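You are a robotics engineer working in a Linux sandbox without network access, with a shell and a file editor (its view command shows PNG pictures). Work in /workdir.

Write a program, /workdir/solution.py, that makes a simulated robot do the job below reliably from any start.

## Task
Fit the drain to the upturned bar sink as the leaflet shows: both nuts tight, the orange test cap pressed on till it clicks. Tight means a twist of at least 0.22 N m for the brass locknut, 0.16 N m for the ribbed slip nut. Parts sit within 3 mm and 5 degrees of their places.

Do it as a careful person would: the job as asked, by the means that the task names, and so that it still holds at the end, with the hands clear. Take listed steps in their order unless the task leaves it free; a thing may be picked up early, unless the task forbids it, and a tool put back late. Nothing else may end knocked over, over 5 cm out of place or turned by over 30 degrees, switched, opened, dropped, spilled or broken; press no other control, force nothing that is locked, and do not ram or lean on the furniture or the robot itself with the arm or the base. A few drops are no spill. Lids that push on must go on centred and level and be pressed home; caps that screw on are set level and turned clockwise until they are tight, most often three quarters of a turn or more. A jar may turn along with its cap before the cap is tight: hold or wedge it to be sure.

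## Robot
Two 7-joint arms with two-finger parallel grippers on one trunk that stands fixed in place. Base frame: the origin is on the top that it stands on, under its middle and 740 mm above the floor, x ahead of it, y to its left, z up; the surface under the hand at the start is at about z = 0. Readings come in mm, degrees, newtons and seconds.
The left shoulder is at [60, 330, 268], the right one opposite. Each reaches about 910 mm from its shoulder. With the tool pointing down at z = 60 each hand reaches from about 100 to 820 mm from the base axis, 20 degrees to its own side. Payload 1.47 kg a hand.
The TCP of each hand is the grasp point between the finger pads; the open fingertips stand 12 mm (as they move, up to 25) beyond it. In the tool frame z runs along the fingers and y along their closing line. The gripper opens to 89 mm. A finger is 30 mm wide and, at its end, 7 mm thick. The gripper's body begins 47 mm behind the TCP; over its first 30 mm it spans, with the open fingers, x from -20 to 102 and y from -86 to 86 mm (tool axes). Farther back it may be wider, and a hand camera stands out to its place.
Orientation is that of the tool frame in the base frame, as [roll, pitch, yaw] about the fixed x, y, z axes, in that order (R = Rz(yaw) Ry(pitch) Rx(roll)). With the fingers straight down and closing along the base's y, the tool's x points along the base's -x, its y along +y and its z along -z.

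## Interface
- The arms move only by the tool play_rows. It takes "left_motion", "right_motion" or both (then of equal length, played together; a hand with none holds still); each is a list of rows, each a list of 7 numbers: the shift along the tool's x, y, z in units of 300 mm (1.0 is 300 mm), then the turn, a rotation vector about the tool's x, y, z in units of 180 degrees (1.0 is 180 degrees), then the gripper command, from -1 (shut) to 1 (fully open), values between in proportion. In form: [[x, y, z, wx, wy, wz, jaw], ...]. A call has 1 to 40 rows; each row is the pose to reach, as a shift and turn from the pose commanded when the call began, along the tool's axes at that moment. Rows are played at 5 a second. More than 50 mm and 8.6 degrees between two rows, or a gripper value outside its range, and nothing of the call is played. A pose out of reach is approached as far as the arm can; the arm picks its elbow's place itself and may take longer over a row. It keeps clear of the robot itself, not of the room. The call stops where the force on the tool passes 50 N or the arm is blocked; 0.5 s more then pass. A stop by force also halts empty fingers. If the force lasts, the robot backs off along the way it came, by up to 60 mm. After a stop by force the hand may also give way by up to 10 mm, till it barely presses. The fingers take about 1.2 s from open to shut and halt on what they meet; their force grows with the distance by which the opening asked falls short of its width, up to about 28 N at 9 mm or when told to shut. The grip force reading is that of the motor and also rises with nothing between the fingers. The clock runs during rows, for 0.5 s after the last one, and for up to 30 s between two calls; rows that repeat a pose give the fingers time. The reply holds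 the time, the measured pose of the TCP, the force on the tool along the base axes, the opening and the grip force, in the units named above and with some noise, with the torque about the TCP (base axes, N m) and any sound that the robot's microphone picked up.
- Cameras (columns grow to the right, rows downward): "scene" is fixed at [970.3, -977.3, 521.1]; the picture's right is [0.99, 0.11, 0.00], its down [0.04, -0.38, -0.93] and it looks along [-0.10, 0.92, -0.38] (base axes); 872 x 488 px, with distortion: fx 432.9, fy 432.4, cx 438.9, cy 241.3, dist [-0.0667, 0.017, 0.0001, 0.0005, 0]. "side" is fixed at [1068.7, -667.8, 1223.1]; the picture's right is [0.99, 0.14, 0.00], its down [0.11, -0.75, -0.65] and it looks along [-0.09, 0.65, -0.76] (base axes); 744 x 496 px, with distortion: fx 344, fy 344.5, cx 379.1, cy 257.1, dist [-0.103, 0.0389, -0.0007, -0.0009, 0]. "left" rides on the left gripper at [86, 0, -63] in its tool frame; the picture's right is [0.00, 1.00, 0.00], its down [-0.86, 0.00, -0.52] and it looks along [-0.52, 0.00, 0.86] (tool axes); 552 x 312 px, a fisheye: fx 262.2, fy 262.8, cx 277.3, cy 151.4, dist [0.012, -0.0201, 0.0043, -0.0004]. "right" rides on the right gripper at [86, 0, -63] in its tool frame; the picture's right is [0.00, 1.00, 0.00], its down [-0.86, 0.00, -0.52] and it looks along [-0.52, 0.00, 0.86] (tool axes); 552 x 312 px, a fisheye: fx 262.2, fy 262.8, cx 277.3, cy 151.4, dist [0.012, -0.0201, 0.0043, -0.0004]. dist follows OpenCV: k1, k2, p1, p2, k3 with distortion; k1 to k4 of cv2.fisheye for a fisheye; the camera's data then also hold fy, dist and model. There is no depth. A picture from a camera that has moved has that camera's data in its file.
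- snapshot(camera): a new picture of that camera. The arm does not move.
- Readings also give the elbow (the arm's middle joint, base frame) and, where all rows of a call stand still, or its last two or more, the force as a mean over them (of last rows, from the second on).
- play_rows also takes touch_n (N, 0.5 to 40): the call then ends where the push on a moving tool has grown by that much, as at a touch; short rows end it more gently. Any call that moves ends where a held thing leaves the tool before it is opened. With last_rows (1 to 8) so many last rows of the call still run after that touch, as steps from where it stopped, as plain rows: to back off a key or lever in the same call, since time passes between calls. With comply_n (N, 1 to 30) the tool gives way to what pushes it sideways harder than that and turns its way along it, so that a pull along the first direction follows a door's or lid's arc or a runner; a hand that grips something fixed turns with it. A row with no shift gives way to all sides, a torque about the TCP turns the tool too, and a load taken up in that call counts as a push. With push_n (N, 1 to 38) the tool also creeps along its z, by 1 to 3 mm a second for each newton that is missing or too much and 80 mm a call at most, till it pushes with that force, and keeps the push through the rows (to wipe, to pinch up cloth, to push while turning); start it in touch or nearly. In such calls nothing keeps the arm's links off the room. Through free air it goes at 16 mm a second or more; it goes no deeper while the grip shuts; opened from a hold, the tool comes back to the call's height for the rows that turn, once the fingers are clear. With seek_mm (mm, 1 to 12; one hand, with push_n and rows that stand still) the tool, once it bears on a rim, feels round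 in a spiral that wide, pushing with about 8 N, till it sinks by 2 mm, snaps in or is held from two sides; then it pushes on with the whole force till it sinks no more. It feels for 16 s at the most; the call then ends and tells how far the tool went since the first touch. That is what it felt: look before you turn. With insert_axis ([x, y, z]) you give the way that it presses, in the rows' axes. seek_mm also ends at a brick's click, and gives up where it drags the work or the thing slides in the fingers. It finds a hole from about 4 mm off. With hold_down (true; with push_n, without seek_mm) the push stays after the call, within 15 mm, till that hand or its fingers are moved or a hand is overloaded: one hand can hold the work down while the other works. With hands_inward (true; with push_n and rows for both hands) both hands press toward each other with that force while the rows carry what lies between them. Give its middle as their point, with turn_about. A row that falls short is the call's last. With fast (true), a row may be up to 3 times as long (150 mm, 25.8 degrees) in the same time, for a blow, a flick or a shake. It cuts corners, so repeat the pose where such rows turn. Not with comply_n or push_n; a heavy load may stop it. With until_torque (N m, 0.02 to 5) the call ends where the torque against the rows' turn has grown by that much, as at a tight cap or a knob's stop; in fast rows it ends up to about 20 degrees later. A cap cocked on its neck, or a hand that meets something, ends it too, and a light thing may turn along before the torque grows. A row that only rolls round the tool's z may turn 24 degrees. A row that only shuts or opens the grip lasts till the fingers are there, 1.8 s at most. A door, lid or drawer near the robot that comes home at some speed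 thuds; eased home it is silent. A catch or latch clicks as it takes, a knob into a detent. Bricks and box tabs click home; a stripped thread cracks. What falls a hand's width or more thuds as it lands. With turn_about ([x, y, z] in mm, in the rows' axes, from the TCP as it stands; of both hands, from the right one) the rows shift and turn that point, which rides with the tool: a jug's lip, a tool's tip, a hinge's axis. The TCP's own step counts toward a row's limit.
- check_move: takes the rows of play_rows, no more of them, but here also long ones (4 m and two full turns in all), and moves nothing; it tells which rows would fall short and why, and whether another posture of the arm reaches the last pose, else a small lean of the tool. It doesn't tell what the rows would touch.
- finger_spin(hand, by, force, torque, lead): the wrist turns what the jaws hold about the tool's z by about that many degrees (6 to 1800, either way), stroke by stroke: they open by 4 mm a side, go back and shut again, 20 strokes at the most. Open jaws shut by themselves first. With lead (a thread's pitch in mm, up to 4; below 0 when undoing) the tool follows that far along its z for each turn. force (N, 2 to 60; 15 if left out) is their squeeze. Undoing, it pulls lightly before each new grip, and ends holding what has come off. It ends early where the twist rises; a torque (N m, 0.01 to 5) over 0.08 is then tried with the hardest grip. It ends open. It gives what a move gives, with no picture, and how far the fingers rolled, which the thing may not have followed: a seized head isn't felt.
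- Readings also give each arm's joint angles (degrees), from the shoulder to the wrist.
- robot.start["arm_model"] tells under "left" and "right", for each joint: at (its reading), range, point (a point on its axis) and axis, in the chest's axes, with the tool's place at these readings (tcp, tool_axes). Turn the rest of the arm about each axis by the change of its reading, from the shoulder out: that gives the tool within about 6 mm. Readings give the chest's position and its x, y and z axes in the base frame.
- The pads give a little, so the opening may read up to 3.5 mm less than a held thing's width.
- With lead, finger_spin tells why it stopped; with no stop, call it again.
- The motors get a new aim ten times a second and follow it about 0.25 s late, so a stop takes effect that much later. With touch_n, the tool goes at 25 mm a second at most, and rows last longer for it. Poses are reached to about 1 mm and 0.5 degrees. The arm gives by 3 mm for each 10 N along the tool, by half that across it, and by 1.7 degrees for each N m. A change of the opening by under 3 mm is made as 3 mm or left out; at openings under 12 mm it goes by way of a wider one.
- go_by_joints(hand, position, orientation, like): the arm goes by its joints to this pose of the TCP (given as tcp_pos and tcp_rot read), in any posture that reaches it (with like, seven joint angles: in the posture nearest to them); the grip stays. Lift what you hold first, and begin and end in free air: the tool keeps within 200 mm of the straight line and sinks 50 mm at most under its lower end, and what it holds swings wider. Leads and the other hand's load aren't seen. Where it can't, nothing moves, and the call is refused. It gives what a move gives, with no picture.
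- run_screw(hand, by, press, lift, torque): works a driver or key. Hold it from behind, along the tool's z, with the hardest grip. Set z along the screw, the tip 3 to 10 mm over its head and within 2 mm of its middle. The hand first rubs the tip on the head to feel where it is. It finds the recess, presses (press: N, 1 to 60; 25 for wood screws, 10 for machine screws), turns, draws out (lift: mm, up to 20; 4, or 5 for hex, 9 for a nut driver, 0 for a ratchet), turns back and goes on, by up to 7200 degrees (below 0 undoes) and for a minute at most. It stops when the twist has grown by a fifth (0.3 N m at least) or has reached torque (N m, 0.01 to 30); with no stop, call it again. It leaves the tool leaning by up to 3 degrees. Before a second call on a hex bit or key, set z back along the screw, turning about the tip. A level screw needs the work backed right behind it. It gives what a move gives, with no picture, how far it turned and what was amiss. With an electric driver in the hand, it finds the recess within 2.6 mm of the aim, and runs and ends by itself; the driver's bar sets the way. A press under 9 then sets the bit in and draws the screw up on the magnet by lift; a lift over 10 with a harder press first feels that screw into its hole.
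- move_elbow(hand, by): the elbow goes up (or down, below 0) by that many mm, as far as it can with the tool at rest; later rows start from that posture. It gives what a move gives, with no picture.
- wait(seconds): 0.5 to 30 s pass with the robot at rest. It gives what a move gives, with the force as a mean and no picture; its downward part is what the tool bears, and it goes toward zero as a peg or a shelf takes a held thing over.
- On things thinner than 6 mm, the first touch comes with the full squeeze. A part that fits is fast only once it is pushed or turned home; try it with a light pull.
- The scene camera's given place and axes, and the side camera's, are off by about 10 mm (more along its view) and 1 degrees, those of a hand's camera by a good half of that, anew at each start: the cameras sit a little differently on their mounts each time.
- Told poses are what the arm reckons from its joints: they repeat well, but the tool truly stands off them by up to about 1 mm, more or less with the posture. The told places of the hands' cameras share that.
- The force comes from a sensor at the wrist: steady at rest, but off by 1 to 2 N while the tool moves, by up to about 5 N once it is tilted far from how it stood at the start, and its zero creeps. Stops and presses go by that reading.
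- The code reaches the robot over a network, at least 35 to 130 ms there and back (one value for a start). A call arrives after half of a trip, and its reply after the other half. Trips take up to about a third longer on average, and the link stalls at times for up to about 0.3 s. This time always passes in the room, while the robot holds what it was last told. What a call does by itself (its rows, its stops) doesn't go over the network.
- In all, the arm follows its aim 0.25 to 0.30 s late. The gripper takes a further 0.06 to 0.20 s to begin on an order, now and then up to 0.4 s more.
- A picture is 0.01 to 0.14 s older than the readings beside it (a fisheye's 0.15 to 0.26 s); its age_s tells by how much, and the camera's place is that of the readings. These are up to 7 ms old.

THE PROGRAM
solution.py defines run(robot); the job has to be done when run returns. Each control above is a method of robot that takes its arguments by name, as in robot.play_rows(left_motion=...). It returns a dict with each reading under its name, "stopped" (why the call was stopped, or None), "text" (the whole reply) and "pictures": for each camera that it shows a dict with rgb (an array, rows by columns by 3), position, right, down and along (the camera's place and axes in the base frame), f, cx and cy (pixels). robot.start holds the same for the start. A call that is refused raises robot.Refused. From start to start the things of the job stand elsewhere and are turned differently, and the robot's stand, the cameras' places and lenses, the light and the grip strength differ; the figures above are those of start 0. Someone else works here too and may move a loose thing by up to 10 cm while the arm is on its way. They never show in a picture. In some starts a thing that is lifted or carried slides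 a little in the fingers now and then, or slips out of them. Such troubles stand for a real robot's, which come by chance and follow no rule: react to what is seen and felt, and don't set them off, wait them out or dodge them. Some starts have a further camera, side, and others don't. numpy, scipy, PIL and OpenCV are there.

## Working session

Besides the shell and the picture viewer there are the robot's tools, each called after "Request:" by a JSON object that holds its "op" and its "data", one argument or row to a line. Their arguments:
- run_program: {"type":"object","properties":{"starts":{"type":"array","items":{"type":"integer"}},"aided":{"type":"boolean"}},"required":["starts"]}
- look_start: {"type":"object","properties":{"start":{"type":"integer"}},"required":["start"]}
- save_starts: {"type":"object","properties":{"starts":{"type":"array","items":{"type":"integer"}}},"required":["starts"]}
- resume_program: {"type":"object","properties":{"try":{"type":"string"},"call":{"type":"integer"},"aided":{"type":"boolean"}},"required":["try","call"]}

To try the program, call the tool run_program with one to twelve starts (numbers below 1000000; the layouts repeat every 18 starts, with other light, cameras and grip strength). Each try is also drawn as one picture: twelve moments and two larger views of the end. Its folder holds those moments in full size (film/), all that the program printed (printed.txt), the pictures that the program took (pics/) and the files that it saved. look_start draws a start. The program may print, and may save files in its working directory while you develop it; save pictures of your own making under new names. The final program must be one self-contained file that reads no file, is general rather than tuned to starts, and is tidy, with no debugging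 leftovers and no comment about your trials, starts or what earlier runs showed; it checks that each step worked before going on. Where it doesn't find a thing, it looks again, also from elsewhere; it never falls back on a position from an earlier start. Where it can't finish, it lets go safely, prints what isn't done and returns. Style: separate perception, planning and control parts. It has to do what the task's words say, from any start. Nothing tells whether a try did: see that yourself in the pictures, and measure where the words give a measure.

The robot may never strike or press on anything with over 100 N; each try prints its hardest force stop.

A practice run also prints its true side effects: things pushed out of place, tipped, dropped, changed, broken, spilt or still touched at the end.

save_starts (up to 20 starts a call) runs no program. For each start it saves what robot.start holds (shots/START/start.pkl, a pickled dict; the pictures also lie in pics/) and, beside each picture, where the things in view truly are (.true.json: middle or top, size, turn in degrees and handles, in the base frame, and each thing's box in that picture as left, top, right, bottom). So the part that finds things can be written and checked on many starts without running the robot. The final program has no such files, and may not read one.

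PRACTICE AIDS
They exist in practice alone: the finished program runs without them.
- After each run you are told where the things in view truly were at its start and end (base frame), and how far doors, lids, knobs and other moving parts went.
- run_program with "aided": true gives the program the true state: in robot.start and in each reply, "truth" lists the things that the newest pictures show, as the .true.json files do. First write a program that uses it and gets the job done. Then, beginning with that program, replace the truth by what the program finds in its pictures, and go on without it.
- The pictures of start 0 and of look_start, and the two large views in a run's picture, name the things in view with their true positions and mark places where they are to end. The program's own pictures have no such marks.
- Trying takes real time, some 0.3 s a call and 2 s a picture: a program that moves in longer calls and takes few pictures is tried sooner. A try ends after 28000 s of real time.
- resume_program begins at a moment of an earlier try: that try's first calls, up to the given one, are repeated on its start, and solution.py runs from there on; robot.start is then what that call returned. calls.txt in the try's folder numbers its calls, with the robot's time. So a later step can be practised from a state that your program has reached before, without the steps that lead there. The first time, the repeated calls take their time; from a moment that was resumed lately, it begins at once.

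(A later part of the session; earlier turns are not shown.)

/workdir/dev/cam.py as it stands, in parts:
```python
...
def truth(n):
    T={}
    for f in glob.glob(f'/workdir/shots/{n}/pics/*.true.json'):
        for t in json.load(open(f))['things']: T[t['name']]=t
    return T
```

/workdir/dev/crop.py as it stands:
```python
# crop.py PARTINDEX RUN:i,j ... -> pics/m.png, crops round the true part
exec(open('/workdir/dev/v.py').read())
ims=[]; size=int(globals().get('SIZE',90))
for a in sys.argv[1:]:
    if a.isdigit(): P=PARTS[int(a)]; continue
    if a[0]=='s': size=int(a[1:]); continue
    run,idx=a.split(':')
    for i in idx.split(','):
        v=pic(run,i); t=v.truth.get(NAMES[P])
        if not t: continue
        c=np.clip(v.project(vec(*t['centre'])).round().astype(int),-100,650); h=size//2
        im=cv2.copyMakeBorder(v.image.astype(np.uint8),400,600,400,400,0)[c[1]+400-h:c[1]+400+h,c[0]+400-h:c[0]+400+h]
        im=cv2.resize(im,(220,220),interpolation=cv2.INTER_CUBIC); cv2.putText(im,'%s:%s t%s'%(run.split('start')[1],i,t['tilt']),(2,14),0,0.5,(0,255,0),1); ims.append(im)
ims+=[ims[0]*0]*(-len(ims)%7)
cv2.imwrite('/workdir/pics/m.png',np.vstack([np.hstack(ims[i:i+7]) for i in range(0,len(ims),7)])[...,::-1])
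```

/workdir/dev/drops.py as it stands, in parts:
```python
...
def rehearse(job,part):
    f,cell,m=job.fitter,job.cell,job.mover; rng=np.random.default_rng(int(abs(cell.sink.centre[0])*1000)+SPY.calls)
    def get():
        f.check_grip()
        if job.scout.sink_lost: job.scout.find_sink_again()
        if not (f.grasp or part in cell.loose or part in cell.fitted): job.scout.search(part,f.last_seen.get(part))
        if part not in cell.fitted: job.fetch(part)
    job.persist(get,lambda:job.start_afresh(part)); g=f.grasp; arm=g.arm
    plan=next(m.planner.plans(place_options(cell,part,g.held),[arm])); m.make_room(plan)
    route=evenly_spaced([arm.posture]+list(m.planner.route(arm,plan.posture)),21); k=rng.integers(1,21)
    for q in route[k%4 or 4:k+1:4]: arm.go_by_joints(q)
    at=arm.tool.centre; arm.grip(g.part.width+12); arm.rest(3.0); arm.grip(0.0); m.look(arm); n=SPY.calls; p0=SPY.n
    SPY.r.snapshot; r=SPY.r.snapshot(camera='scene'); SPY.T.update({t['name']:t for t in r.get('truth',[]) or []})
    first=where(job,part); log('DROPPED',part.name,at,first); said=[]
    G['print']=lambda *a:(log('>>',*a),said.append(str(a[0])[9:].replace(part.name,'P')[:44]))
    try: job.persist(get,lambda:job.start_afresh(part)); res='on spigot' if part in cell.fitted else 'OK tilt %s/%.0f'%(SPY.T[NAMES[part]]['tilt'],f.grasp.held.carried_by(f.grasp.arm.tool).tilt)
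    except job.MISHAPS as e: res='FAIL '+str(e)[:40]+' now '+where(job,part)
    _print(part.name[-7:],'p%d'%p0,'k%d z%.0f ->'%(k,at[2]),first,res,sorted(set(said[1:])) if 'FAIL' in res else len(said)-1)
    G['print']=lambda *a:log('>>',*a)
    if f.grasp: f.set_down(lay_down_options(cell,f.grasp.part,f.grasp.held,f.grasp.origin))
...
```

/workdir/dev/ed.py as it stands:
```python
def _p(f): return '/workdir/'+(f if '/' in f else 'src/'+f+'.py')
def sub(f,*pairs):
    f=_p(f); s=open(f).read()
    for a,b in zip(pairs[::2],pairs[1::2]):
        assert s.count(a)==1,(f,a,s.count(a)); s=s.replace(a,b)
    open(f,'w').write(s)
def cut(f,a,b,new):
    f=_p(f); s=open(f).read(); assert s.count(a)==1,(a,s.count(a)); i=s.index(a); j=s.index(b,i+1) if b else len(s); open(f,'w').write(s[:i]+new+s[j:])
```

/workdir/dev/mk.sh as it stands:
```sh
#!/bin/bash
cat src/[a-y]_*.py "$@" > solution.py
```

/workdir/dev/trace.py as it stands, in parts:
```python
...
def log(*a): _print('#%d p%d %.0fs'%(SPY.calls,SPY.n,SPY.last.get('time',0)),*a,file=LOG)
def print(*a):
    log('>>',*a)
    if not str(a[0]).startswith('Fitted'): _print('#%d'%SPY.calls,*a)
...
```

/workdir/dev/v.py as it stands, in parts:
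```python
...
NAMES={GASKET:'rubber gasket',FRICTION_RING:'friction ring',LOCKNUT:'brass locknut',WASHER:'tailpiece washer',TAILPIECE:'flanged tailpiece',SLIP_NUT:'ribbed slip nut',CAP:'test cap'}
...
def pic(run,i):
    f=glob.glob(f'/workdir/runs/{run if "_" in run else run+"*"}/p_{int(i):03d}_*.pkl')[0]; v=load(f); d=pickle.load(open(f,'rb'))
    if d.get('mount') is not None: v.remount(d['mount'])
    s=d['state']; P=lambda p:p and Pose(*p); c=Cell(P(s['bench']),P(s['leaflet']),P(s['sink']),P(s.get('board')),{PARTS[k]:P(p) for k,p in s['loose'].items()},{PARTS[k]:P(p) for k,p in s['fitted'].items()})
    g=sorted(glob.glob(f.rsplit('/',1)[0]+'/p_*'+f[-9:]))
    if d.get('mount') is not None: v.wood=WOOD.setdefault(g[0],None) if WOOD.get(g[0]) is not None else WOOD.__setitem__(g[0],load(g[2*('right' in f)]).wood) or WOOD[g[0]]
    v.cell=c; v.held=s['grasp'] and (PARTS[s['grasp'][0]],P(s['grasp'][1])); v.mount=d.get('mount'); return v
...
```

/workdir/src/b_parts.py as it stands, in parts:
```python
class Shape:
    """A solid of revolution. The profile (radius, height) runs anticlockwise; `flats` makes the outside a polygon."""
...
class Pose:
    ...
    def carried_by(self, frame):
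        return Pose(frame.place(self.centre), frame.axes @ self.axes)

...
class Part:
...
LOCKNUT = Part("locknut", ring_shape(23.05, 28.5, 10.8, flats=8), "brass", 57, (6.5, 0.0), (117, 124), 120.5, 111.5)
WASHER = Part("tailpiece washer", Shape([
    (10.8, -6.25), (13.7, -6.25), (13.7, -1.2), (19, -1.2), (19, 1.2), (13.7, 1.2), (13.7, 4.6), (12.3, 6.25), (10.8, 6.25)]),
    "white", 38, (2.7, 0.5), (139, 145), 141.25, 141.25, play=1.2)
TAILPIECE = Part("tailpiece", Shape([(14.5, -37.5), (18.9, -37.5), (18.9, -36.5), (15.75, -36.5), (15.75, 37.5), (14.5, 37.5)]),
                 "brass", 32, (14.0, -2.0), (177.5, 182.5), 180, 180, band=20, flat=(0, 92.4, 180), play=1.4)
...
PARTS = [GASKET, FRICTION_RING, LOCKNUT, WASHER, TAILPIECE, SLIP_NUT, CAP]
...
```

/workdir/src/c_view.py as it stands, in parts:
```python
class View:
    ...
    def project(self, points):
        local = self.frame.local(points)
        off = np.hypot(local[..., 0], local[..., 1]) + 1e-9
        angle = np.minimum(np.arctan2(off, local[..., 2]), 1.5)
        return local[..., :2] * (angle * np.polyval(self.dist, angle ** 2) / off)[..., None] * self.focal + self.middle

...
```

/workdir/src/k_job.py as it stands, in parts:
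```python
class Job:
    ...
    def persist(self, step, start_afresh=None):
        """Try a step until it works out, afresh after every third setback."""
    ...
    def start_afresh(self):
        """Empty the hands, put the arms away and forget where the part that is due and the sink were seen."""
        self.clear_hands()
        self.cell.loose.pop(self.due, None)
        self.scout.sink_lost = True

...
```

```bash
cd /workdir; cut -c1-200 runs/068_start148/log.txt | grep -v "advance\| twist \| grip " | awk '/ ring \[/{k=$0; sub(/^#[0-9]+ p[0-9]+ [0-9]+s/,"",k); if(k==p) next; p=k} {print}' | head -60
```

```text
#1 p0 335s ring [('friction', [420.0, 36.0, 105.0], 0), ('brass lo', [420.0, 35.0, 111.0], 180)]
#5 p0 341s start right c3/0 q[  27    7   19  100   -3   73 -148] [419.9  36.  130. ] t180.0 y-105 
#8 p1 343s sight_stack [419.1  35.9 140. ] t0.0 y51 s=0.65| err [-0.9 -0.1  0. ] t0 y51.0 
#13 p1 352s feel False right [418.9  36.1 129.8] F[ 0.1  0.2 -0.2] w68.4 short 0.3 
#15 p1 354s ring [('friction', [420.0, 36.0, 105.0], 0), ('brass lo', [420.0, 36.0, 111.0], 180)]
#16 p1 358s ring [('friction', [420.0, 36.0, 105.0], 0), ('brass lo', [420.0, 36.0, 155.0], 180)]
#16 p1 358s feel False right [419.1  36.2 176.8] F[ 0.6  0.7 -1.3] w57.1 short 0.5 
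#18 p1 360s park True left 
#23 p1 393s start right c14/0 q[   7   14    2  116   95   83 -108] [549.8 -21.1 330. ] t89.9 y-0 [26s]
#25 p2 394s sight_held locknut from [ 0.1  0.2 21.1] ax-0.1 to [-2.6 -0.2 20.8] t0.9 y-22 s=1.66 ax-0.9 | err [-1.2  1.  -1.5] t90 
#28 p2 400s start left c9/2 q[ 57  -4 -64 132  87  81 -17] [531.8  82.6 333.1] t93.8 y13 
#34 p2 410s feel False left [544.7  13.3 328.7] F[ 0.5 -0.7 -0.4] w71.5 short 1.0 
#39 p3 416s sight_held locknut from [-0.2 -0.  15.1] ax11.8 to [-1.7  0.7 14.6] t167.5 y112 s=1.68 ax12.3 | err [-0.6  0.8  1.1] t90 
#39 p3 416s hand_over None [29s]
#39 p3 416s >> Setback: the locknut did not take the thread.
#42 p3 423s park True left 
#47 p3 429s start right c10/4 q[ 58  45 -10  51  -2 103 -25] [440.9 117.6 225.7] t160.0 y75 
#50 p4 432s sight_stack [420.4  37.6 140. ] t0.0 y51 s=0.59| err [0.4 1.6 0. ] t0 y51.0 
#50 p4 432s sight_on_stack friction ring [420.4  37.5 104.7] t0.4 y-15 s=1.57| err [ 0.4  1.5 -0.3] t0 y20.0 
#50 p4 432s is_still_seated True 
#52 p4 437s park True right 
#57 p4 444s start left c6/0 q[ 151  -14 -115  110   -1   69 -114] [422.1  37.7 131.6] t167.5 y-150 
#59 p5 445s sight_held locknut from [-1.7  0.7 14.6] ax12.3 to [-1.5  0.1 13.7] t167.9 y112 s=1.64 ax12.0 | err [ 0.2  0.4 -0.2] t1 
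#59 p5 445s sight_stack [419.6  35.7 140. ] t0.0 y51 s=0.66| err [-0.4 -0.3  0. ] t0 y51.0 
#66 p5 457s feel True left [420.7  36.6 135.6] F[ 0.4 -0.2  0.4] w57.1 short 5.3 
#66 p5 457s lower True 
#70 p6 461s sight_stack [419.4  36.1 140. ] t0.0 y51 s=0.64| err [-0.6  0.1  0. ] t0 y51.0 
#70 p6 461s sight_on_stack locknut [419.3  36.1 120.6] t0.4 y97 s=1.75| err [-0.7  0.1  0.6] t0 y-83.0 
#82 p6 478s park False left 
#85 p6 484s start right c3/0 q[  60    7  -16   99    2   74 -121] [419.4  36.1 138.9] t180.0 y-135 
#88 p7 487s sight_stack [419.7  36.4 140. ] t0.0 y51 s=0.64| err [-0.3  0.4  0. ] t0 y51.0 
#90 p7 493s feel False right [419.4  36.4 138.3] F[ 0.4  0.  -0.3] w67.6 short 0.7 
#122 p7 567s tighten True 
#129 p7 575s twist_released 0.25 
#137 p7 584s tighten True 
#144 p7 592s twist_released 0.26 
#156 p7 605s tighten True 
#163 p7 613s twist_released 0.41 
#168 p8 618s sight_stack [418.2  34.6 140. ] t0.0 y51 s=0.63| err [-0.8 -0.4  0. ] t0 y46.0 
#168 p8 618s sight_on_stack locknut [418.2  34.5 111.3] t0.1 y92 s=1.63| err [-0.8 -0.5  0.3] t0 y-88.0 
#168 p8 618s screw_down True 
#168 p8 618s >> Fitted: locknut.
#168 p8 618s >> OK locknut
#172 p8 626s park True right 
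#173 p8 628s park True left 
```

```bash
cd /workdir; cp -r src dev/bak/src_ctx14a; python - <<'E'
import glob,re
for f in sorted(glob.glob('runs/0[5-6]*/log.txt')):
    rows=[]
    for l in open(f):
        m=re.match(r'#\d+ p(\d+) \S+ (sight_held|sight_on_stack|sight_again) tailpiece washer.*\| err \[[^\]]*\] t(\d+)',l)
        if m and int(m[3])>120: rows.append(m[2][6]+m[1])
    if rows: print(f.split('/')[1],' '.join(rows))
E
grep "sight_.* tailpiece washer" runs/066_start14[49]/log.txt runs/066_start15[04]/log.txt | cut -c1-75
```

```text
053_start11 a102 a103 a104 a105 h106
067_start148 a14 a15 a20 a21 h22 h23 o24
runs/066_start144/log.txt:#265 p28 402s sight_again tailpiece washer [475.3
runs/066_start144/log.txt:#271 p29 409s sight_again tailpiece washer [474.6
runs/066_start144/log.txt:#281 p30 423s sight_held tailpiece washer from [ 
runs/066_start144/log.txt:#293 p31 442s sight_held tailpiece washer from [ 
runs/066_start144/log.txt:#304 p32 455s sight_on_stack tailpiece washer [49
runs/066_start149/log.txt:#298 p30 461s sight_again tailpiece washer [385.3
runs/066_start149/log.txt:#305 p31 470s sight_again tailpiece washer [385. 
runs/066_start149/log.txt:#312 p32 480s sight_again tailpiece washer [385. 
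runs/066_start149/log.txt:#318 p33 487s sight_again tailpiece washer [383.8
runs/066_start149/log.txt:#332 p34 508s sight_again tailpiece washer [377.9
runs/066_start149/log.txt:#338 p35 516s sight_again tailpiece washer [377.2
runs/066_start149/log.txt:#344 p36 523s sight_again tailpiece washer [377.4
runs/066_start149/log.txt:#384 p41 585s sight_again tailpiece washer [397.7
runs/066_start149/log.txt:#390 p42 591s sight_again tailpiece washer [397.9
runs/066_start149/log.txt:#397 p43 604s sight_held tailpiece washer from [-
runs/066_start149/log.txt:#404 p44 612s sight_held tailpiece washer from [-
runs/066_start149/log.txt:#412 p45 623s sight_on_stack tailpiece washer [51
runs/066_start150/log.txt:#281 p28 415s sight_again tailpiece washer [502.7
runs/066_start150/log.txt:#287 p29 422s sight_again tailpiece washer [502.9
runs/066_start150/log.txt:#297 p30 436s sight_held tailpiece washer from [ 
runs/066_start150/log.txt:#311 p31 456s sight_held tailpiece washer from [-
runs/066_start150/log.txt:#322 p32 469s sight_on_stack tailpiece washer [48
runs/066_start154/log.txt:#345 p39 510s sight_again tailpiece washer [375.7
runs/066_start154/log.txt:#351 p40 517s sight_again tailpiece washer [375.6
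runs/066_start154/log.txt:#379 p42 561s sight_again tailpiece washer [382. 
runs/066_start154/log.txt:#391 p43 581s sight_again tailpiece washer [383.5
runs/066_start154/log.txt:#395 p44 586s sight_again tailpiece washer [383.8
runs/066_start154/log.txt:#405 p45 600s sight_held tailpiece washer from [ 
runs/066_start154/log.txt:#410 p46 608s sight_held tailpiece washer from [ 
runs/066_start154/log.txt:#418 p47 618s sight_on_stack tailpiece washer [47
```

```bash
cd /workdir; python dev/crop.py 3 s110 067_start148:12,22,23,24,11,15,21 053_start11:106,105 066_start144:30,31,32 066_start150:30,31 066_start149:43,44,45 066_start154:45,46,47,44
```

```text
(no output)
```

View /workdir/pics/m.png

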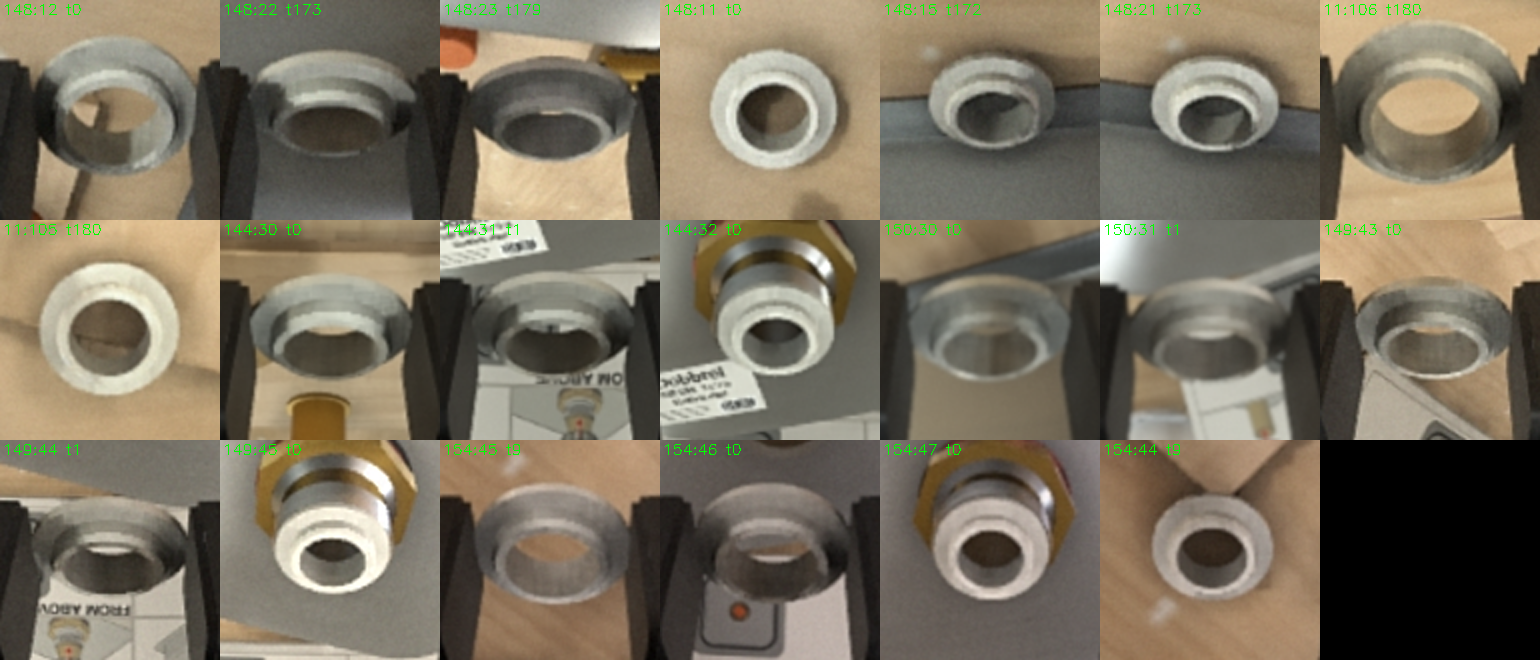

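```bash
cd /workdir; python - <<'E'
exec(open('dev/v.py').read())
ims=[]
for run,i in (('067_start148',12),('053_start11',106),('067_start148',22),('066_start144',30),('067_start148',23),('066_start149',43)):
    v=pic(run,i); p=v.held[1].carried_by(v.tool); c=v.project(p.centre).round().astype(int); h=52
    im=v.image[c[1]-h+8:c[1]+h-4,c[0]-h:c[0]+h].astype(float); im=np.clip(im/np.percentile(im[20:70,20:80],99)*255,0,255).astype(np.uint8)
    im=cv2.resize(im,None,fx=5,fy=5,interpolation=cv2.INTER_LANCZOS4); cv2.putText(im,'%s:%s t%s'%(run,i,v.truth[NAMES[WASHER]]['tilt']),(2,14),0,0.5,(0,255,0),1); ims.append(im)
cv2.imwrite('pics/m.png',np.vstack([np.hstack(ims[:3]),np.hstack(ims[3:])])[...,::-1])
E
```

```text
(no output)
```

View /workdir/pics/m.png

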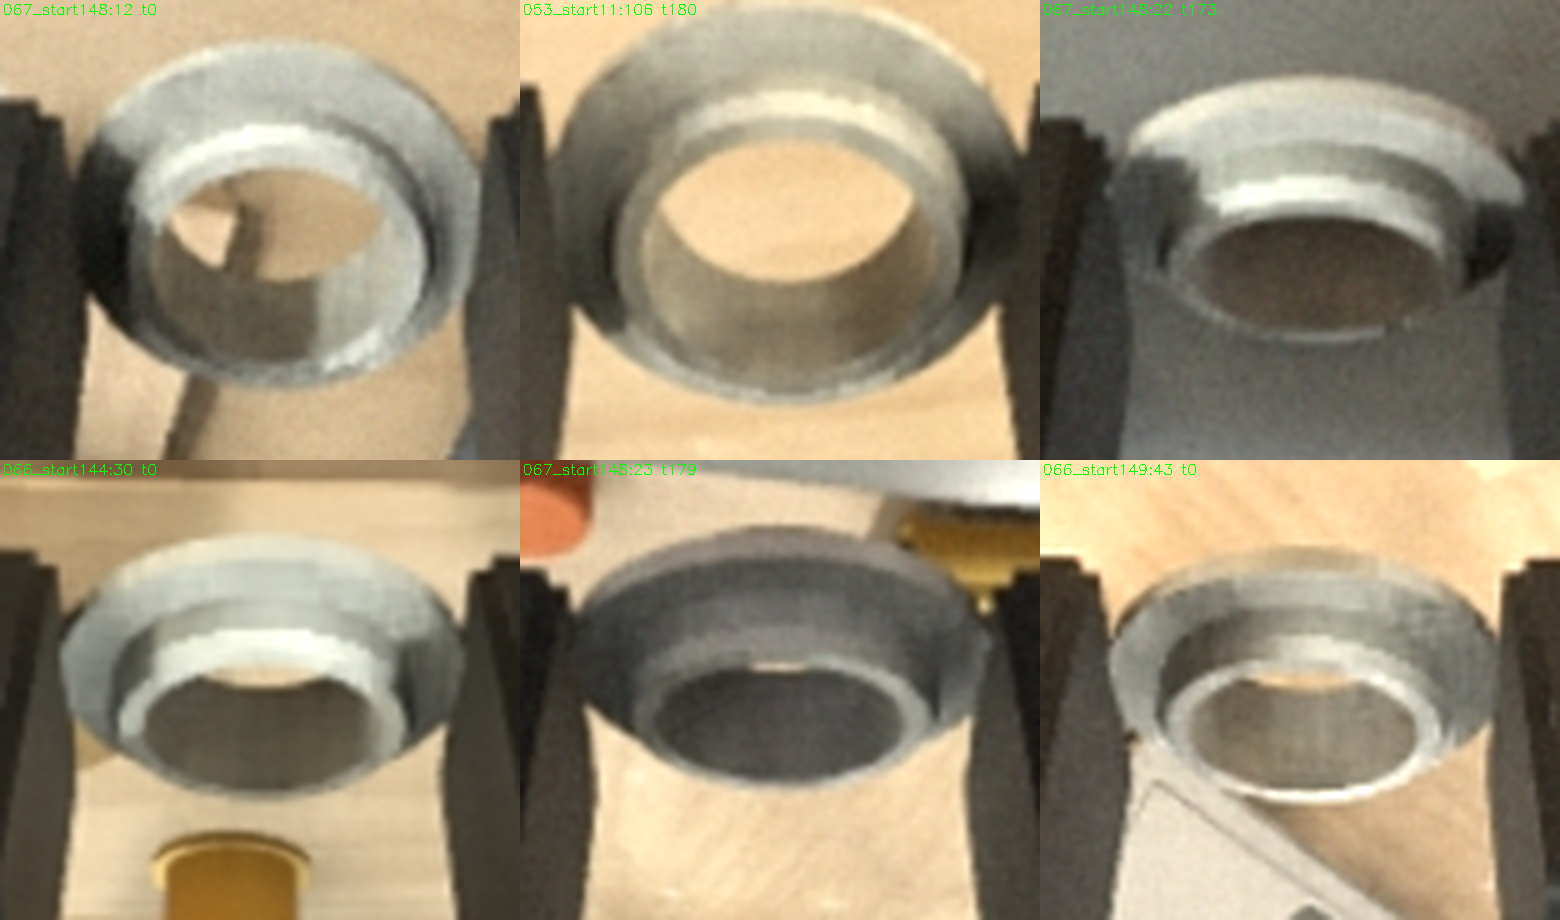

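```bash
cd /workdir; python - <<'E'
exec(open('dev/ed.py').read())
cut('b_parts','WASHER = Part(','TAILPIECE = Part(','''WASHER = Part("tailpiece washer", Shape([(10.8, -6.25), (12.3, -6.25), (13.7, -4.6), (13.7, -1.2), (19, -1.2),
                                         (19, 1.2), (13.7, 1.2), (13.7, 4.6), (12.3, 6.25), (10.8, 6.25)]),
              "white", 38, (2.7, 0.5), (139, 145), 141.25, 141.25, play=1.2)
''')
sub('dev/drops.py','job.persist(get,lambda:job.start_afresh(part)); g=f.grasp','job.done[:]=PARTS[:PARTS.index(part)]; job.persist(get,job.start_afresh); g=f.grasp','try: job.persist(get,lambda:job.start_afresh(part))','try: job.persist(get,job.start_afresh)')
E
dev/mk.sh; timeout 550 python dev/fake.py 17 1; dev/mk.sh dev/trace.py
```

```text
17 7 calls 275 28s vi:L4/0 vi:L2/0 vi:L1/0 vi:L2/0 go:R4/0 pl:R3/0 go:L4/0 pl:L2/0 go:L7/5 pl:L2/0 st:R3/0 go:L19/1 pl:L3/0 go:R15/11 pl:R3/0 go:L8/0 pl:L2/0 st:R5/0 go:L30/11 pl:L3/0 pr:L1/0
1 7 calls 293 32s pi:R27/3 vi:L13/12 vi:L17/15 vi:L7/6 vi:L14/10 go:R18/0 pl:R3/0 go:R2/0 pl:R3/0 go:R15/12 pl:R2/0 st:R3/0 go:L14/11 pl:L12/0 go:L3/0 pl:L4/0 go:L12/11 pl:L3/0 st:R9/0 go:L12/11 pl:L2/0 pr:R3/0
```

Request:
{"op": "run_program", "data": {
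  "starts": [156,157,158,159,160,161,162,163,164,165,166,167],
  "aided": true
}}

```text
start 156: the program ran to its end; ended at 939 s after 611 calls; force stops 0; side effects: none; picture: runs/069_start156/film.png
truly, at the start (base frame, mm): upturned bar sink middle [514.0, 72.0, 70.0], turned 99.0 degrees; rubber gasket middle [623.0, -174.0, 23.0], turned 87.0 degrees; friction ring middle [539.0, -240.0, 22.0], turned 87.0 degrees; tailpiece washer middle [402.0, 423.0, 15.0], turned -179.0 degrees; flanged tailpiece middle [627.0, 347.0, 38.0], turned -101.0 degrees; brass locknut middle [463.0, -166.0, 27.0], turned 87.0 degrees; ribbed slip nut middle [481.0, 550.0, 14.0], turned -145.0 degrees; test cap middle [406.0, 276.0, 10.0], turned -4.0 degrees; leaflet middle [182.0, 42.0, 133.0], turned 91.0 degrees; ring board middle [541.0, -205.0, 11.0], turned 87.0 degrees
truly, at the end (base frame, mm): upturned bar sink middle [514.0, 69.0, 70.0], turned 96.0 degrees; rubber gasket middle [514.0, 68.0, 102.0], turned 26.0 degrees; friction ring middle [514.0, 69.0, 105.0], turned 2.0 degrees; tailpiece washer middle [515.0, 69.0, 141.0], turned 106.0 degrees; flanged tailpiece middle [514.0, 69.0, 180.0], turned 139.0 degrees; brass locknut middle [514.0, 69.0, 111.0], turned 147.0 degrees; ribbed slip nut middle [514.0, 69.0, 140.0], turned -116.0 degrees; test cap middle [514.0, 69.0, 212.0], turned -133.0 degrees; pipe board middle [467.0, 443.0, 15.0], turned 105.0 degrees
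done 7/7, 52 pictures, cpu 83s, wall 1548s

start 157: the program ran to its end; ended at 1081 s after 719 calls; force stops 3, the hardest at 50 N; side effects: none; picture: runs/069_start157/film.png
truly, at the start (base frame, mm): upturned bar sink middle [498.0, 9.0, 70.0], turned 12.0 degrees; rubber gasket middle [618.0, -266.0, 23.0], turned 77.0 degrees; friction ring middle [525.0, -316.0, 22.0], turned 77.0 degrees; tailpiece washer middle [621.0, 299.0, 17.0], turned 88.0 degrees; flanged tailpiece middle [370.0, 237.0, 38.0], turned -126.0 degrees; brass locknut middle [462.0, -230.0, 27.0], turned 77.0 degrees; ribbed slip nut middle [388.0, 424.0, 9.0], turned -25.0 degrees; test cap middle [634.0, 405.0, 19.0], turned -55.0 degrees; leaflet middle [194.0, 67.0, 133.0], turned 88.0 degrees; ring board middle [532.0, -282.0, 11.0], turned 77.0 degrees
truly, at the end (base frame, mm): upturned bar sink middle [497.0, 8.0, 70.0], turned 9.0 degrees; rubber gasket middle [497.0, 8.0, 102.0], turned 177.0 degrees; friction ring middle [497.0, 8.0, 105.0], turned 161.0 degrees; tailpiece washer middle [498.0, 8.0, 141.0], turned -45.0 degrees; flanged tailpiece middle [498.0, 8.0, 180.0], turned 165.0 degrees; brass locknut middle [497.0, 8.0, 111.0], turned 154.0 degrees; ribbed slip nut middle [497.0, 8.0, 140.0], turned -37.0 degrees; test cap middle [498.0, 8.0, 212.0], turned -165.0 degrees; pipe board middle [548.0, 358.0, 15.0], turned 99.0 degrees; ring board middle [524.0, -282.0, 11.0], turned 77.0 degrees
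#156 Setback: the right arm was stopped: stopped in row 3 (right hand): the force on the tool passed its limit at 50 N (the readings are from after the stop); the commanded pose is now the measured one.
#167 Setback: the right arm was stopped: stopped in row 3 (right hand): the force on the tool passed its limit at 50 N (the readings are from after the stop); the commanded pose is now the measured one.
#175 Setback: the right arm was stopped: stopped in row 3 (right hand): the force on the tool passed its limit at 50 N (the readings are from after the stop); the commanded pose is now the measured one.
done 7/7, 64 pictures, cpu 98s, wall 1658s

start 158: the program ran to its end; ended at 965 s after 621 calls; force stops 0; side effects: none; picture: runs/069_start158/film.png
truly, at the start (base frame, mm): upturned bar sink middle [481.0, 107.0, 70.0], turned 160.0 degrees; rubber gasket middle [604.0, -225.0, 23.0], turned 86.0 degrees; friction ring middle [519.0, -289.0, 22.0], turned 86.0 degrees; tailpiece washer middle [349.0, 469.0, 6.0], turned -74.0 degrees; flanged tailpiece middle [439.0, 374.0, 47.0], turned 6.0 degrees; brass locknut middle [444.0, -213.0, 27.0], turned 86.0 degrees; ribbed slip nut middle [631.0, 447.0, 9.0], turned -114.0 degrees; test cap middle [484.0, 522.0, 10.0], turned -1.0 degrees; ring board middle [521.0, -254.0, 11.0], turned 86.0 degrees; leaflet middle [175.0, 33.0, 133.0], turned 87.0 degrees
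truly, at the end (base frame, mm): upturned bar sink middle [481.0, 106.0, 70.0], turned 159.0 degrees; rubber gasket middle [480.0, 105.0, 102.0], turned 61.0 degrees; friction ring middle [481.0, 106.0, 105.0], turned 27.0 degrees; flanged tailpiece middle [481.0, 106.0, 180.0], turned 35.0 degrees; brass locknut middle [481.0, 106.0, 111.0], turned 155.0 degrees; ribbed slip nut middle [481.0, 106.0, 140.0], turned 112.0 degrees; test cap middle [481.0, 106.0, 212.0], turned 84.0 degrees; pipe board middle [488.0, 404.0, 15.0], turned 89.0 degrees; ring board middle [521.0, -254.0, 11.0], turned 86.0 degrees
#537 Setback: the test cap is no longer where it was.
done 7/7, 54 pictures, cpu 94s, wall 1464s

start 159: the program ran to its end; ended at 922 s after 605 calls; force stops 0; side effects: none; picture: runs/069_start159/film.png
truly, at the start (base frame, mm): upturned bar sink middle [472.0, 13.0, 70.0], turned -79.0 degrees; rubber gasket middle [600.0, -233.0, 23.0], turned 95.0 degrees; friction ring middle [527.0, -310.0, 22.0], turned 95.0 degrees; tailpiece washer middle [626.0, 371.0, 6.0], turned -102.0 degrees; flanged tailpiece middle [627.0, 492.0, 38.0], turned 129.0 degrees; brass locknut middle [441.0, -247.0, 27.0], turned 95.0 degrees; ribbed slip nut middle [492.0, 491.0, 9.0], turned -45.0 degrees; test cap middle [370.0, 394.0, 19.0], turned -139.0 degrees; leaflet middle [181.0, -12.0, 133.0], turned 96.0 degrees; ring board middle [524.0, -275.0, 11.0], turned 95.0 degrees
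truly, at the end (base frame, mm): upturned bar sink middle [471.0, 14.0, 70.0], turned -80.0 degrees; rubber gasket middle [471.0, 13.0, 102.0], turned 175.0 degrees; friction ring middle [470.0, 13.0, 105.0], turned -3.0 degrees; tailpiece washer middle [471.0, 14.0, 141.0], turned 44.0 degrees; flanged tailpiece middle [471.0, 14.0, 180.0], turned -160.0 degrees; brass locknut middle [471.0, 14.0, 111.0], turned -165.0 degrees; ribbed slip nut middle [471.0, 14.0, 140.0], turned -72.0 degrees; test cap middle [471.0, 14.0, 212.0], turned -111.0 degrees; pipe board middle [462.0, 332.0, 15.0], turned 93.0 degrees; ring board middle [524.0, -275.0, 11.0], turned 95.0 degrees
done 7/7, 53 pictures, cpu 82s, wall 1385s

start 160: the program ran to its end; ended at 978 s after 664 calls; force stops 0; side effects: none; picture: runs/069_start160/film.png
truly, at the start (base frame, mm): upturned bar sink middle [490.0, 89.0, 70.0], turned 9.0 degrees; rubber gasket middle [615.0, -184.0, 23.0], turned 91.0 degrees; friction ring middle [537.0, -256.0, 22.0], turned 91.0 degrees; tailpiece washer middle [523.0, 548.0, 6.0], turned -24.0 degrees; flanged tailpiece middle [531.0, 281.0, 38.0], turned -12.0 degrees; brass locknut middle [456.0, -188.0, 27.0], turned 91.0 degrees; ribbed slip nut middle [629.0, 502.0, 9.0], turned 59.0 degrees; test cap middle [368.0, 297.0, 10.0], turned 109.0 degrees; leaflet middle [200.0, -9.0, 133.0], turned 96.0 degrees; ring board middle [536.0, -221.0, 11.0], turned 91.0 degrees; pipe board middle [490.0, 410.0, 15.0], turned 90.0 degrees
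truly, at the end (base frame, mm): upturned bar sink middle [488.0, 87.0, 70.0], turned 5.0 degrees; rubber gasket middle [489.0, 88.0, 102.0], turned 176.0 degrees; friction ring middle [489.0, 87.0, 105.0], turned 176.0 degrees; tailpiece washer middle [489.0, 87.0, 141.0], turned -145.0 degrees; flanged tailpiece middle [489.0, 88.0, 180.0], turned -104.0 degrees; brass locknut middle [488.0, 87.0, 111.0], turned -168.0 degrees; ribbed slip nut middle [488.0, 87.0, 140.0], turned 133.0 degrees; test cap middle [489.0, 88.0, 212.0], turned 94.0 degrees; pipe board middle [490.0, 410.0, 15.0], turned 90.0 degrees
#399 Setback: the slip nut is no longer where it was.
done 7/7, 55 pictures, cpu 84s, wall 1544s

start 161: the program ran to its end; ended at 896 s after 552 calls; force stops 0; side effects: none; picture: runs/069_start161/film.png
truly, at the start (base frame, mm): upturned bar sink middle [438.0, 35.0, 70.0], turned 48.0 degrees; rubber gasket middle [331.0, -248.0, 23.0], turned 31.0 degrees; friction ring middle [230.0, -216.0, 22.0], turned 31.0 degrees; tailpiece washer middle [674.0, 416.0, 11.0], turned -107.0 degrees; flanged tailpiece middle [702.0, 100.0, 38.0], turned 13.0 degrees; brass locknut middle [248.0, -111.0, 27.0], turned 31.0 degrees; ribbed slip nut middle [588.0, 155.0, 9.0], turned 46.0 degrees; test cap middle [714.0, 367.0, 19.0], turned -145.0 degrees; leaflet middle [277.0, 303.0, 133.0], turned 49.0 degrees
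truly, at the end (base frame, mm): upturned bar sink middle [437.0, 36.0, 70.0], turned 46.0 degrees; rubber gasket middle [437.0, 37.0, 102.0], turned 161.0 degrees; friction ring middle [437.0, 35.0, 105.0], turned -14.0 degrees; tailpiece washer middle [437.0, 36.0, 141.0], turned 135.0 degrees; flanged tailpiece middle [437.0, 36.0, 180.0], turned 11.0 degrees; brass locknut middle [437.0, 36.0, 111.0], turned 122.0 degrees; ribbed slip nut middle [437.0, 36.0, 140.0], turned -22.0 degrees; test cap middle [437.0, 36.0, 212.0], turned 155.0 degrees; pipe board middle [690.0, 288.0, 15.0], turned 46.0 degrees; leaflet middle [277.0, 303.0, 133.0], turned 49.0 degrees
#326 Setback: the slip nut is no longer where it was.
done 7/7, 53 pictures, cpu 78s, wall 1440s

start 162: the program ran to its end; ended at 1182 s after 764 calls; force stops 0; side effects: none; picture: runs/069_start162/film.png
truly, at the start (base frame, mm): upturned bar sink middle [492.0, 37.0, 70.0], turned -74.0 degrees; rubber gasket middle [609.0, -223.0, 23.0], turned 101.0 degrees; friction ring middle [544.0, -308.0, 22.0], turned 101.0 degrees; tailpiece washer middle [474.0, 485.0, 6.0], turned 35.0 degrees; flanged tailpiece middle [472.0, 310.0, 47.0], turned 163.0 degrees; brass locknut middle [452.0, -255.0, 27.0], turned 101.0 degrees; ribbed slip nut middle [633.0, 443.0, 9.0], turned -54.0 degrees; test cap middle [346.0, 393.0, 10.0], turned -162.0 degrees; leaflet middle [199.0, -36.0, 133.0], turned 90.0 degrees; pipe board middle [490.0, 360.0, 15.0], turned 90.0 degrees; ring board middle [537.0, -273.0, 11.0], turned 101.0 degrees
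truly, at the end (base frame, mm): upturned bar sink middle [494.0, 38.0, 70.0], turned -76.0 degrees; rubber gasket middle [494.0, 39.0, 102.0], turned -6.0 degrees; friction ring middle [495.0, 38.0, 105.0], turned 175.0 degrees; tailpiece washer middle [495.0, 38.0, 141.0], turned -75.0 degrees; flanged tailpiece middle [495.0, 39.0, 180.0], turned -69.0 degrees; brass locknut middle [494.0, 38.0, 111.0], turned -167.0 degrees; ribbed slip nut middle [494.0, 38.0, 140.0], turned 87.0 degrees; test cap middle [495.0, 39.0, 212.0], turned 108.0 degrees; pipe board middle [490.0, 360.0, 15.0], turned 90.0 degrees; ring board middle [537.0, -273.0, 11.0], turned 101.0 degrees
#380 Setback: the tailpiece is not in the hand.
#381 Setback: the left arm was stopped: stopped (left hand): the held thing left the tool; the commanded pose is now the measured one.
#403 Setback: the left arm was stopped: stopped in row 3 (left hand): the held thing left the tool; the commanded pose is now the measured one.
done 7/7, 70 pictures, cpu 124s, wall 1706s

start 163: the program ran to its end; ended at 967 s after 618 calls; force stops 0; side effects: none; picture: runs/069_start163/film.png
truly, at the start (base frame, mm): upturned bar sink middle [479.0, 4.0, 70.0], turned -168.0 degrees; rubber gasket middle [583.0, -278.0, 23.0], turned 88.0 degrees; friction ring middle [500.0, -344.0, 22.0], turned 88.0 degrees; tailpiece washer middle [584.0, 227.0, 8.0], turned -32.0 degrees; flanged tailpiece middle [318.0, 363.0, 17.0], turned 88.0 degrees; brass locknut middle [423.0, -271.0, 27.0], turned 88.0 degrees; ribbed slip nut middle [610.0, 446.0, 9.0], turned 179.0 degrees; test cap middle [543.0, 315.0, 19.0], turned 102.0 degrees; leaflet middle [190.0, 51.0, 133.0], turned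 88.0 degrees; pipe board middle [467.0, 308.0, 15.0], turned 96.0 degrees; ring board middle [501.0, -309.0, 11.0], turned 88.0 degrees
truly, at the end (base frame, mm): upturned bar sink middle [479.0, 3.0, 70.0], turned -169.0 degrees; rubber gasket middle [479.0, 4.0, 102.0], turned -1.0 degrees; friction ring middle [480.0, 3.0, 105.0], turned -3.0 degrees; tailpiece washer middle [479.0, 3.0, 141.0], turned -9.0 degrees; flanged tailpiece middle [478.0, 3.0, 180.0], turned 104.0 degrees; brass locknut middle [479.0, 3.0, 111.0], turned 155.0 degrees; ribbed slip nut middle [479.0, 3.0, 140.0], turned 160.0 degrees; test cap middle [478.0, 3.0, 212.0], turned 20.0 degrees; ring board middle [501.0, -309.0, 11.0], turned 88.0 degrees; pipe board middle [467.0, 308.0, 15.0], turned 96.0 degrees
done 7/7, 57 pictures, cpu 97s, wall 1457s

start 164: the program ran to its end; ended at 1201 s after 790 calls; force stops 0; side effects: none; picture: runs/069_start164/film.png
truly, at the start (base frame, mm): upturned bar sink middle [493.0, 123.0, 70.0], turned -21.0 degrees; rubber gasket middle [604.0, -173.0, 23.0], turned 96.0 degrees; friction ring middle [532.0, -251.0, 22.0], turned 96.0 degrees; tailpiece washer middle [373.0, 339.0, 6.0], turned 138.0 degrees; flanged tailpiece middle [350.0, 439.0, 38.0], turned -62.0 degrees; brass locknut middle [445.0, -190.0, 27.0], turned 96.0 degrees; ribbed slip nut middle [554.0, 548.0, 9.0], turned 114.0 degrees; test cap middle [634.0, 412.0, 10.0], turned 178.0 degrees; leaflet middle [197.0, 28.0, 133.0], turned 90.0 degrees
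truly, at the end (base frame, mm): upturned bar sink middle [493.0, 125.0, 70.0], turned -24.0 degrees; rubber gasket middle [492.0, 125.0, 102.0], turned 5.0 degrees; friction ring middle [493.0, 125.0, 105.0], turned 39.0 degrees; tailpiece washer middle [492.0, 126.0, 141.0], turned 99.0 degrees; flanged tailpiece middle [493.0, 126.0, 180.0], turned -102.0 degrees; brass locknut middle [493.0, 125.0, 111.0], turned 22.0 degrees; ribbed slip nut middle [493.0, 125.0, 140.0], turned 160.0 degrees; test cap middle [493.0, 126.0, 212.0], turned 32.0 degrees; pipe board middle [490.0, 414.0, 15.0], turned 89.0 degrees
#160 Setback: the rubber gasket is hung up.
#324 Setback: the fingers did not close on the tailpiece washer.
#340 Setback: the tailpiece washer is no longer where it was.
#649 Setback: the test cap is not in the hand.
#650 Setback: the left arm was stopped: stopped in row 1 (left hand): the held thing left the tool; the commanded pose is now the measured one.
#674 Setback: the test cap is no longer where it was.
done 7/7, 80 pictures, cpu 144s, wall 1710s

start 165: the program ran to its end; ended at 954 s after 604 calls; force stops 0; side effects: none; picture: runs/069_start165/film.png
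truly, at the start (base frame, mm): upturned bar sink middle [497.0, 12.0, 70.0], turned 99.0 degrees; rubber gasket middle [543.0, -245.0, 23.0], turned 107.0 degrees; friction ring middle [488.0, -335.0, 22.0], turned 107.0 degrees; tailpiece washer middle [400.0, 307.0, 6.0], turned -47.0 degrees; flanged tailpiece middle [510.0, 258.0, 17.0], turned 162.0 degrees; brass locknut middle [390.0, -292.0, 27.0], turned 107.0 degrees; ribbed slip nut middle [367.0, 418.0, 9.0], turned -86.0 degrees; test cap middle [618.0, 353.0, 16.0], turned 163.0 degrees; leaflet middle [179.0, -22.0, 133.0], turned 95.0 degrees; pipe board middle [517.0, 399.0, 15.0], turned 80.0 degrees; ring board middle [477.0, -302.0, 11.0], turned 107.0 degrees
truly, at the end (base frame, mm): upturned bar sink middle [498.0, 8.0, 70.0], turned 96.0 degrees; rubber gasket middle [498.0, 9.0, 102.0], turned -172.0 degrees; friction ring middle [498.0, 9.0, 105.0], turned 10.0 degrees; tailpiece washer middle [498.0, 9.0, 141.0], turned -172.0 degrees; flanged tailpiece middle [499.0, 9.0, 180.0], turned -76.0 degrees; brass locknut middle [498.0, 8.0, 111.0], turned -161.0 degrees; ribbed slip nut middle [498.0, 8.0, 140.0], turned -167.0 degrees; test cap middle [499.0, 9.0, 212.0], turned 23.0 degrees; pipe board middle [517.0, 399.0, 15.0], turned 80.0 degrees; ring board middle [477.0, -302.0, 11.0], turned 107.0 degrees
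done 7/7, 50 pictures, cpu 74s, wall 1525s

start 166: the program ran to its end; ended at 1265 s after 789 calls; force stops 0; side effects: none; picture: runs/069_start166/film.png
truly, at the start (base frame, mm): upturned bar sink middle [420.0, 36.0, 70.0], turned 51.0 degrees; rubber gasket middle [280.0, -229.0, 23.0], turned 45.0 degrees; friction ring middle [174.0, -221.0, 22.0], turned 45.0 degrees; tailpiece washer middle [680.0, 70.0, 6.0], turned -172.0 degrees; flanged tailpiece middle [476.0, 290.0, 17.0], turned -126.0 degrees; brass locknut middle [168.0, -115.0, 27.0], turned 45.0 degrees; ribbed slip nut middle [718.0, 267.0, 15.0], turned -118.0 degrees; test cap middle [588.0, 177.0, 19.0], turned 101.0 degrees; leaflet middle [281.0, 324.0, 133.0], turned 46.0 degrees; ring board middle [199.0, -196.0, 11.0], turned 45.0 degrees
truly, at the end (base frame, mm): upturned bar sink middle [414.0, 39.0, 70.0], turned 45.0 degrees; rubber gasket middle [414.0, 39.0, 102.0], turned -11.0 degrees; friction ring middle [413.0, 39.0, 105.0], turned -8.0 degrees; tailpiece washer middle [415.0, 39.0, 141.0], turned 161.0 degrees; flanged tailpiece middle [415.0, 39.0, 180.0], turned -93.0 degrees; brass locknut middle [414.0, 39.0, 111.0], turned 175.0 degrees; ribbed slip nut middle [414.0, 39.0, 140.0], turned 63.0 degrees; test cap middle [415.0, 39.0, 212.0], turned -11.0 degrees; pipe board middle [618.0, 230.0, 15.0], turned 47.0 degrees; leaflet middle [281.0, 324.0, 133.0], turned 46.0 degrees
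#617 Setback: the slip nut is not tight on its seat.
#719 Setback: the test cap is no longer where it was.
done 7/7, 68 pictures, cpu 104s, wall 1991s

start 167: the program ran to its end; ended at 1079 s after 701 calls; force stops 0; side effects: none; picture: runs/069_start167/film.png
truly, at the start (base frame, mm): upturned bar sink middle [512.0, 29.0, 70.0], turned 161.0 degrees; rubber gasket middle [559.0, -259.0, 23.0], turned 82.0 degrees; friction ring middle [470.0, -317.0, 22.0], turned 82.0 degrees; tailpiece washer middle [386.0, 319.0, 11.0], turned 130.0 degrees; flanged tailpiece middle [549.0, 218.0, 17.0], turned -5.0 degrees; brass locknut middle [401.0, -237.0, 27.0], turned 82.0 degrees; ribbed slip nut middle [635.0, 463.0, 9.0], turned 164.0 degrees; test cap middle [467.0, 263.0, 16.0], turned -70.0 degrees; leaflet middle [192.0, 26.0, 133.0], turned 89.0 degrees; ring board middle [475.0, -283.0, 11.0], turned 82.0 degrees
truly, at the end (base frame, mm): upturned bar sink middle [512.0, 30.0, 70.0], turned 160.0 degrees; rubber gasket middle [511.0, 29.0, 102.0], turned 0.0 degrees; friction ring middle [513.0, 29.0, 105.0], turned 177.0 degrees; tailpiece washer middle [512.0, 30.0, 141.0], turned 60.0 degrees; flanged tailpiece middle [512.0, 30.0, 180.0], turned -45.0 degrees; brass locknut middle [512.0, 30.0, 111.0], turned 150.0 degrees; ribbed slip nut middle [512.0, 30.0, 140.0], turned -130.0 degrees; test cap middle [512.0, 30.0, 212.0], turned -76.0 degrees; pipe board middle [490.0, 360.0, 15.0], turned 90.0 degrees; ring board middle [475.0, -283.0, 11.0], turned 82.0 degrees
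#573 Setback: the right arm was stopped: stopped in row 3 (right hand): the held thing left the tool; the commanded pose is now the measured one.
#574 Setback: the test cap is not in the hand.
done 7/7, 65 pictures, cpu 123s, wall 1619s
```

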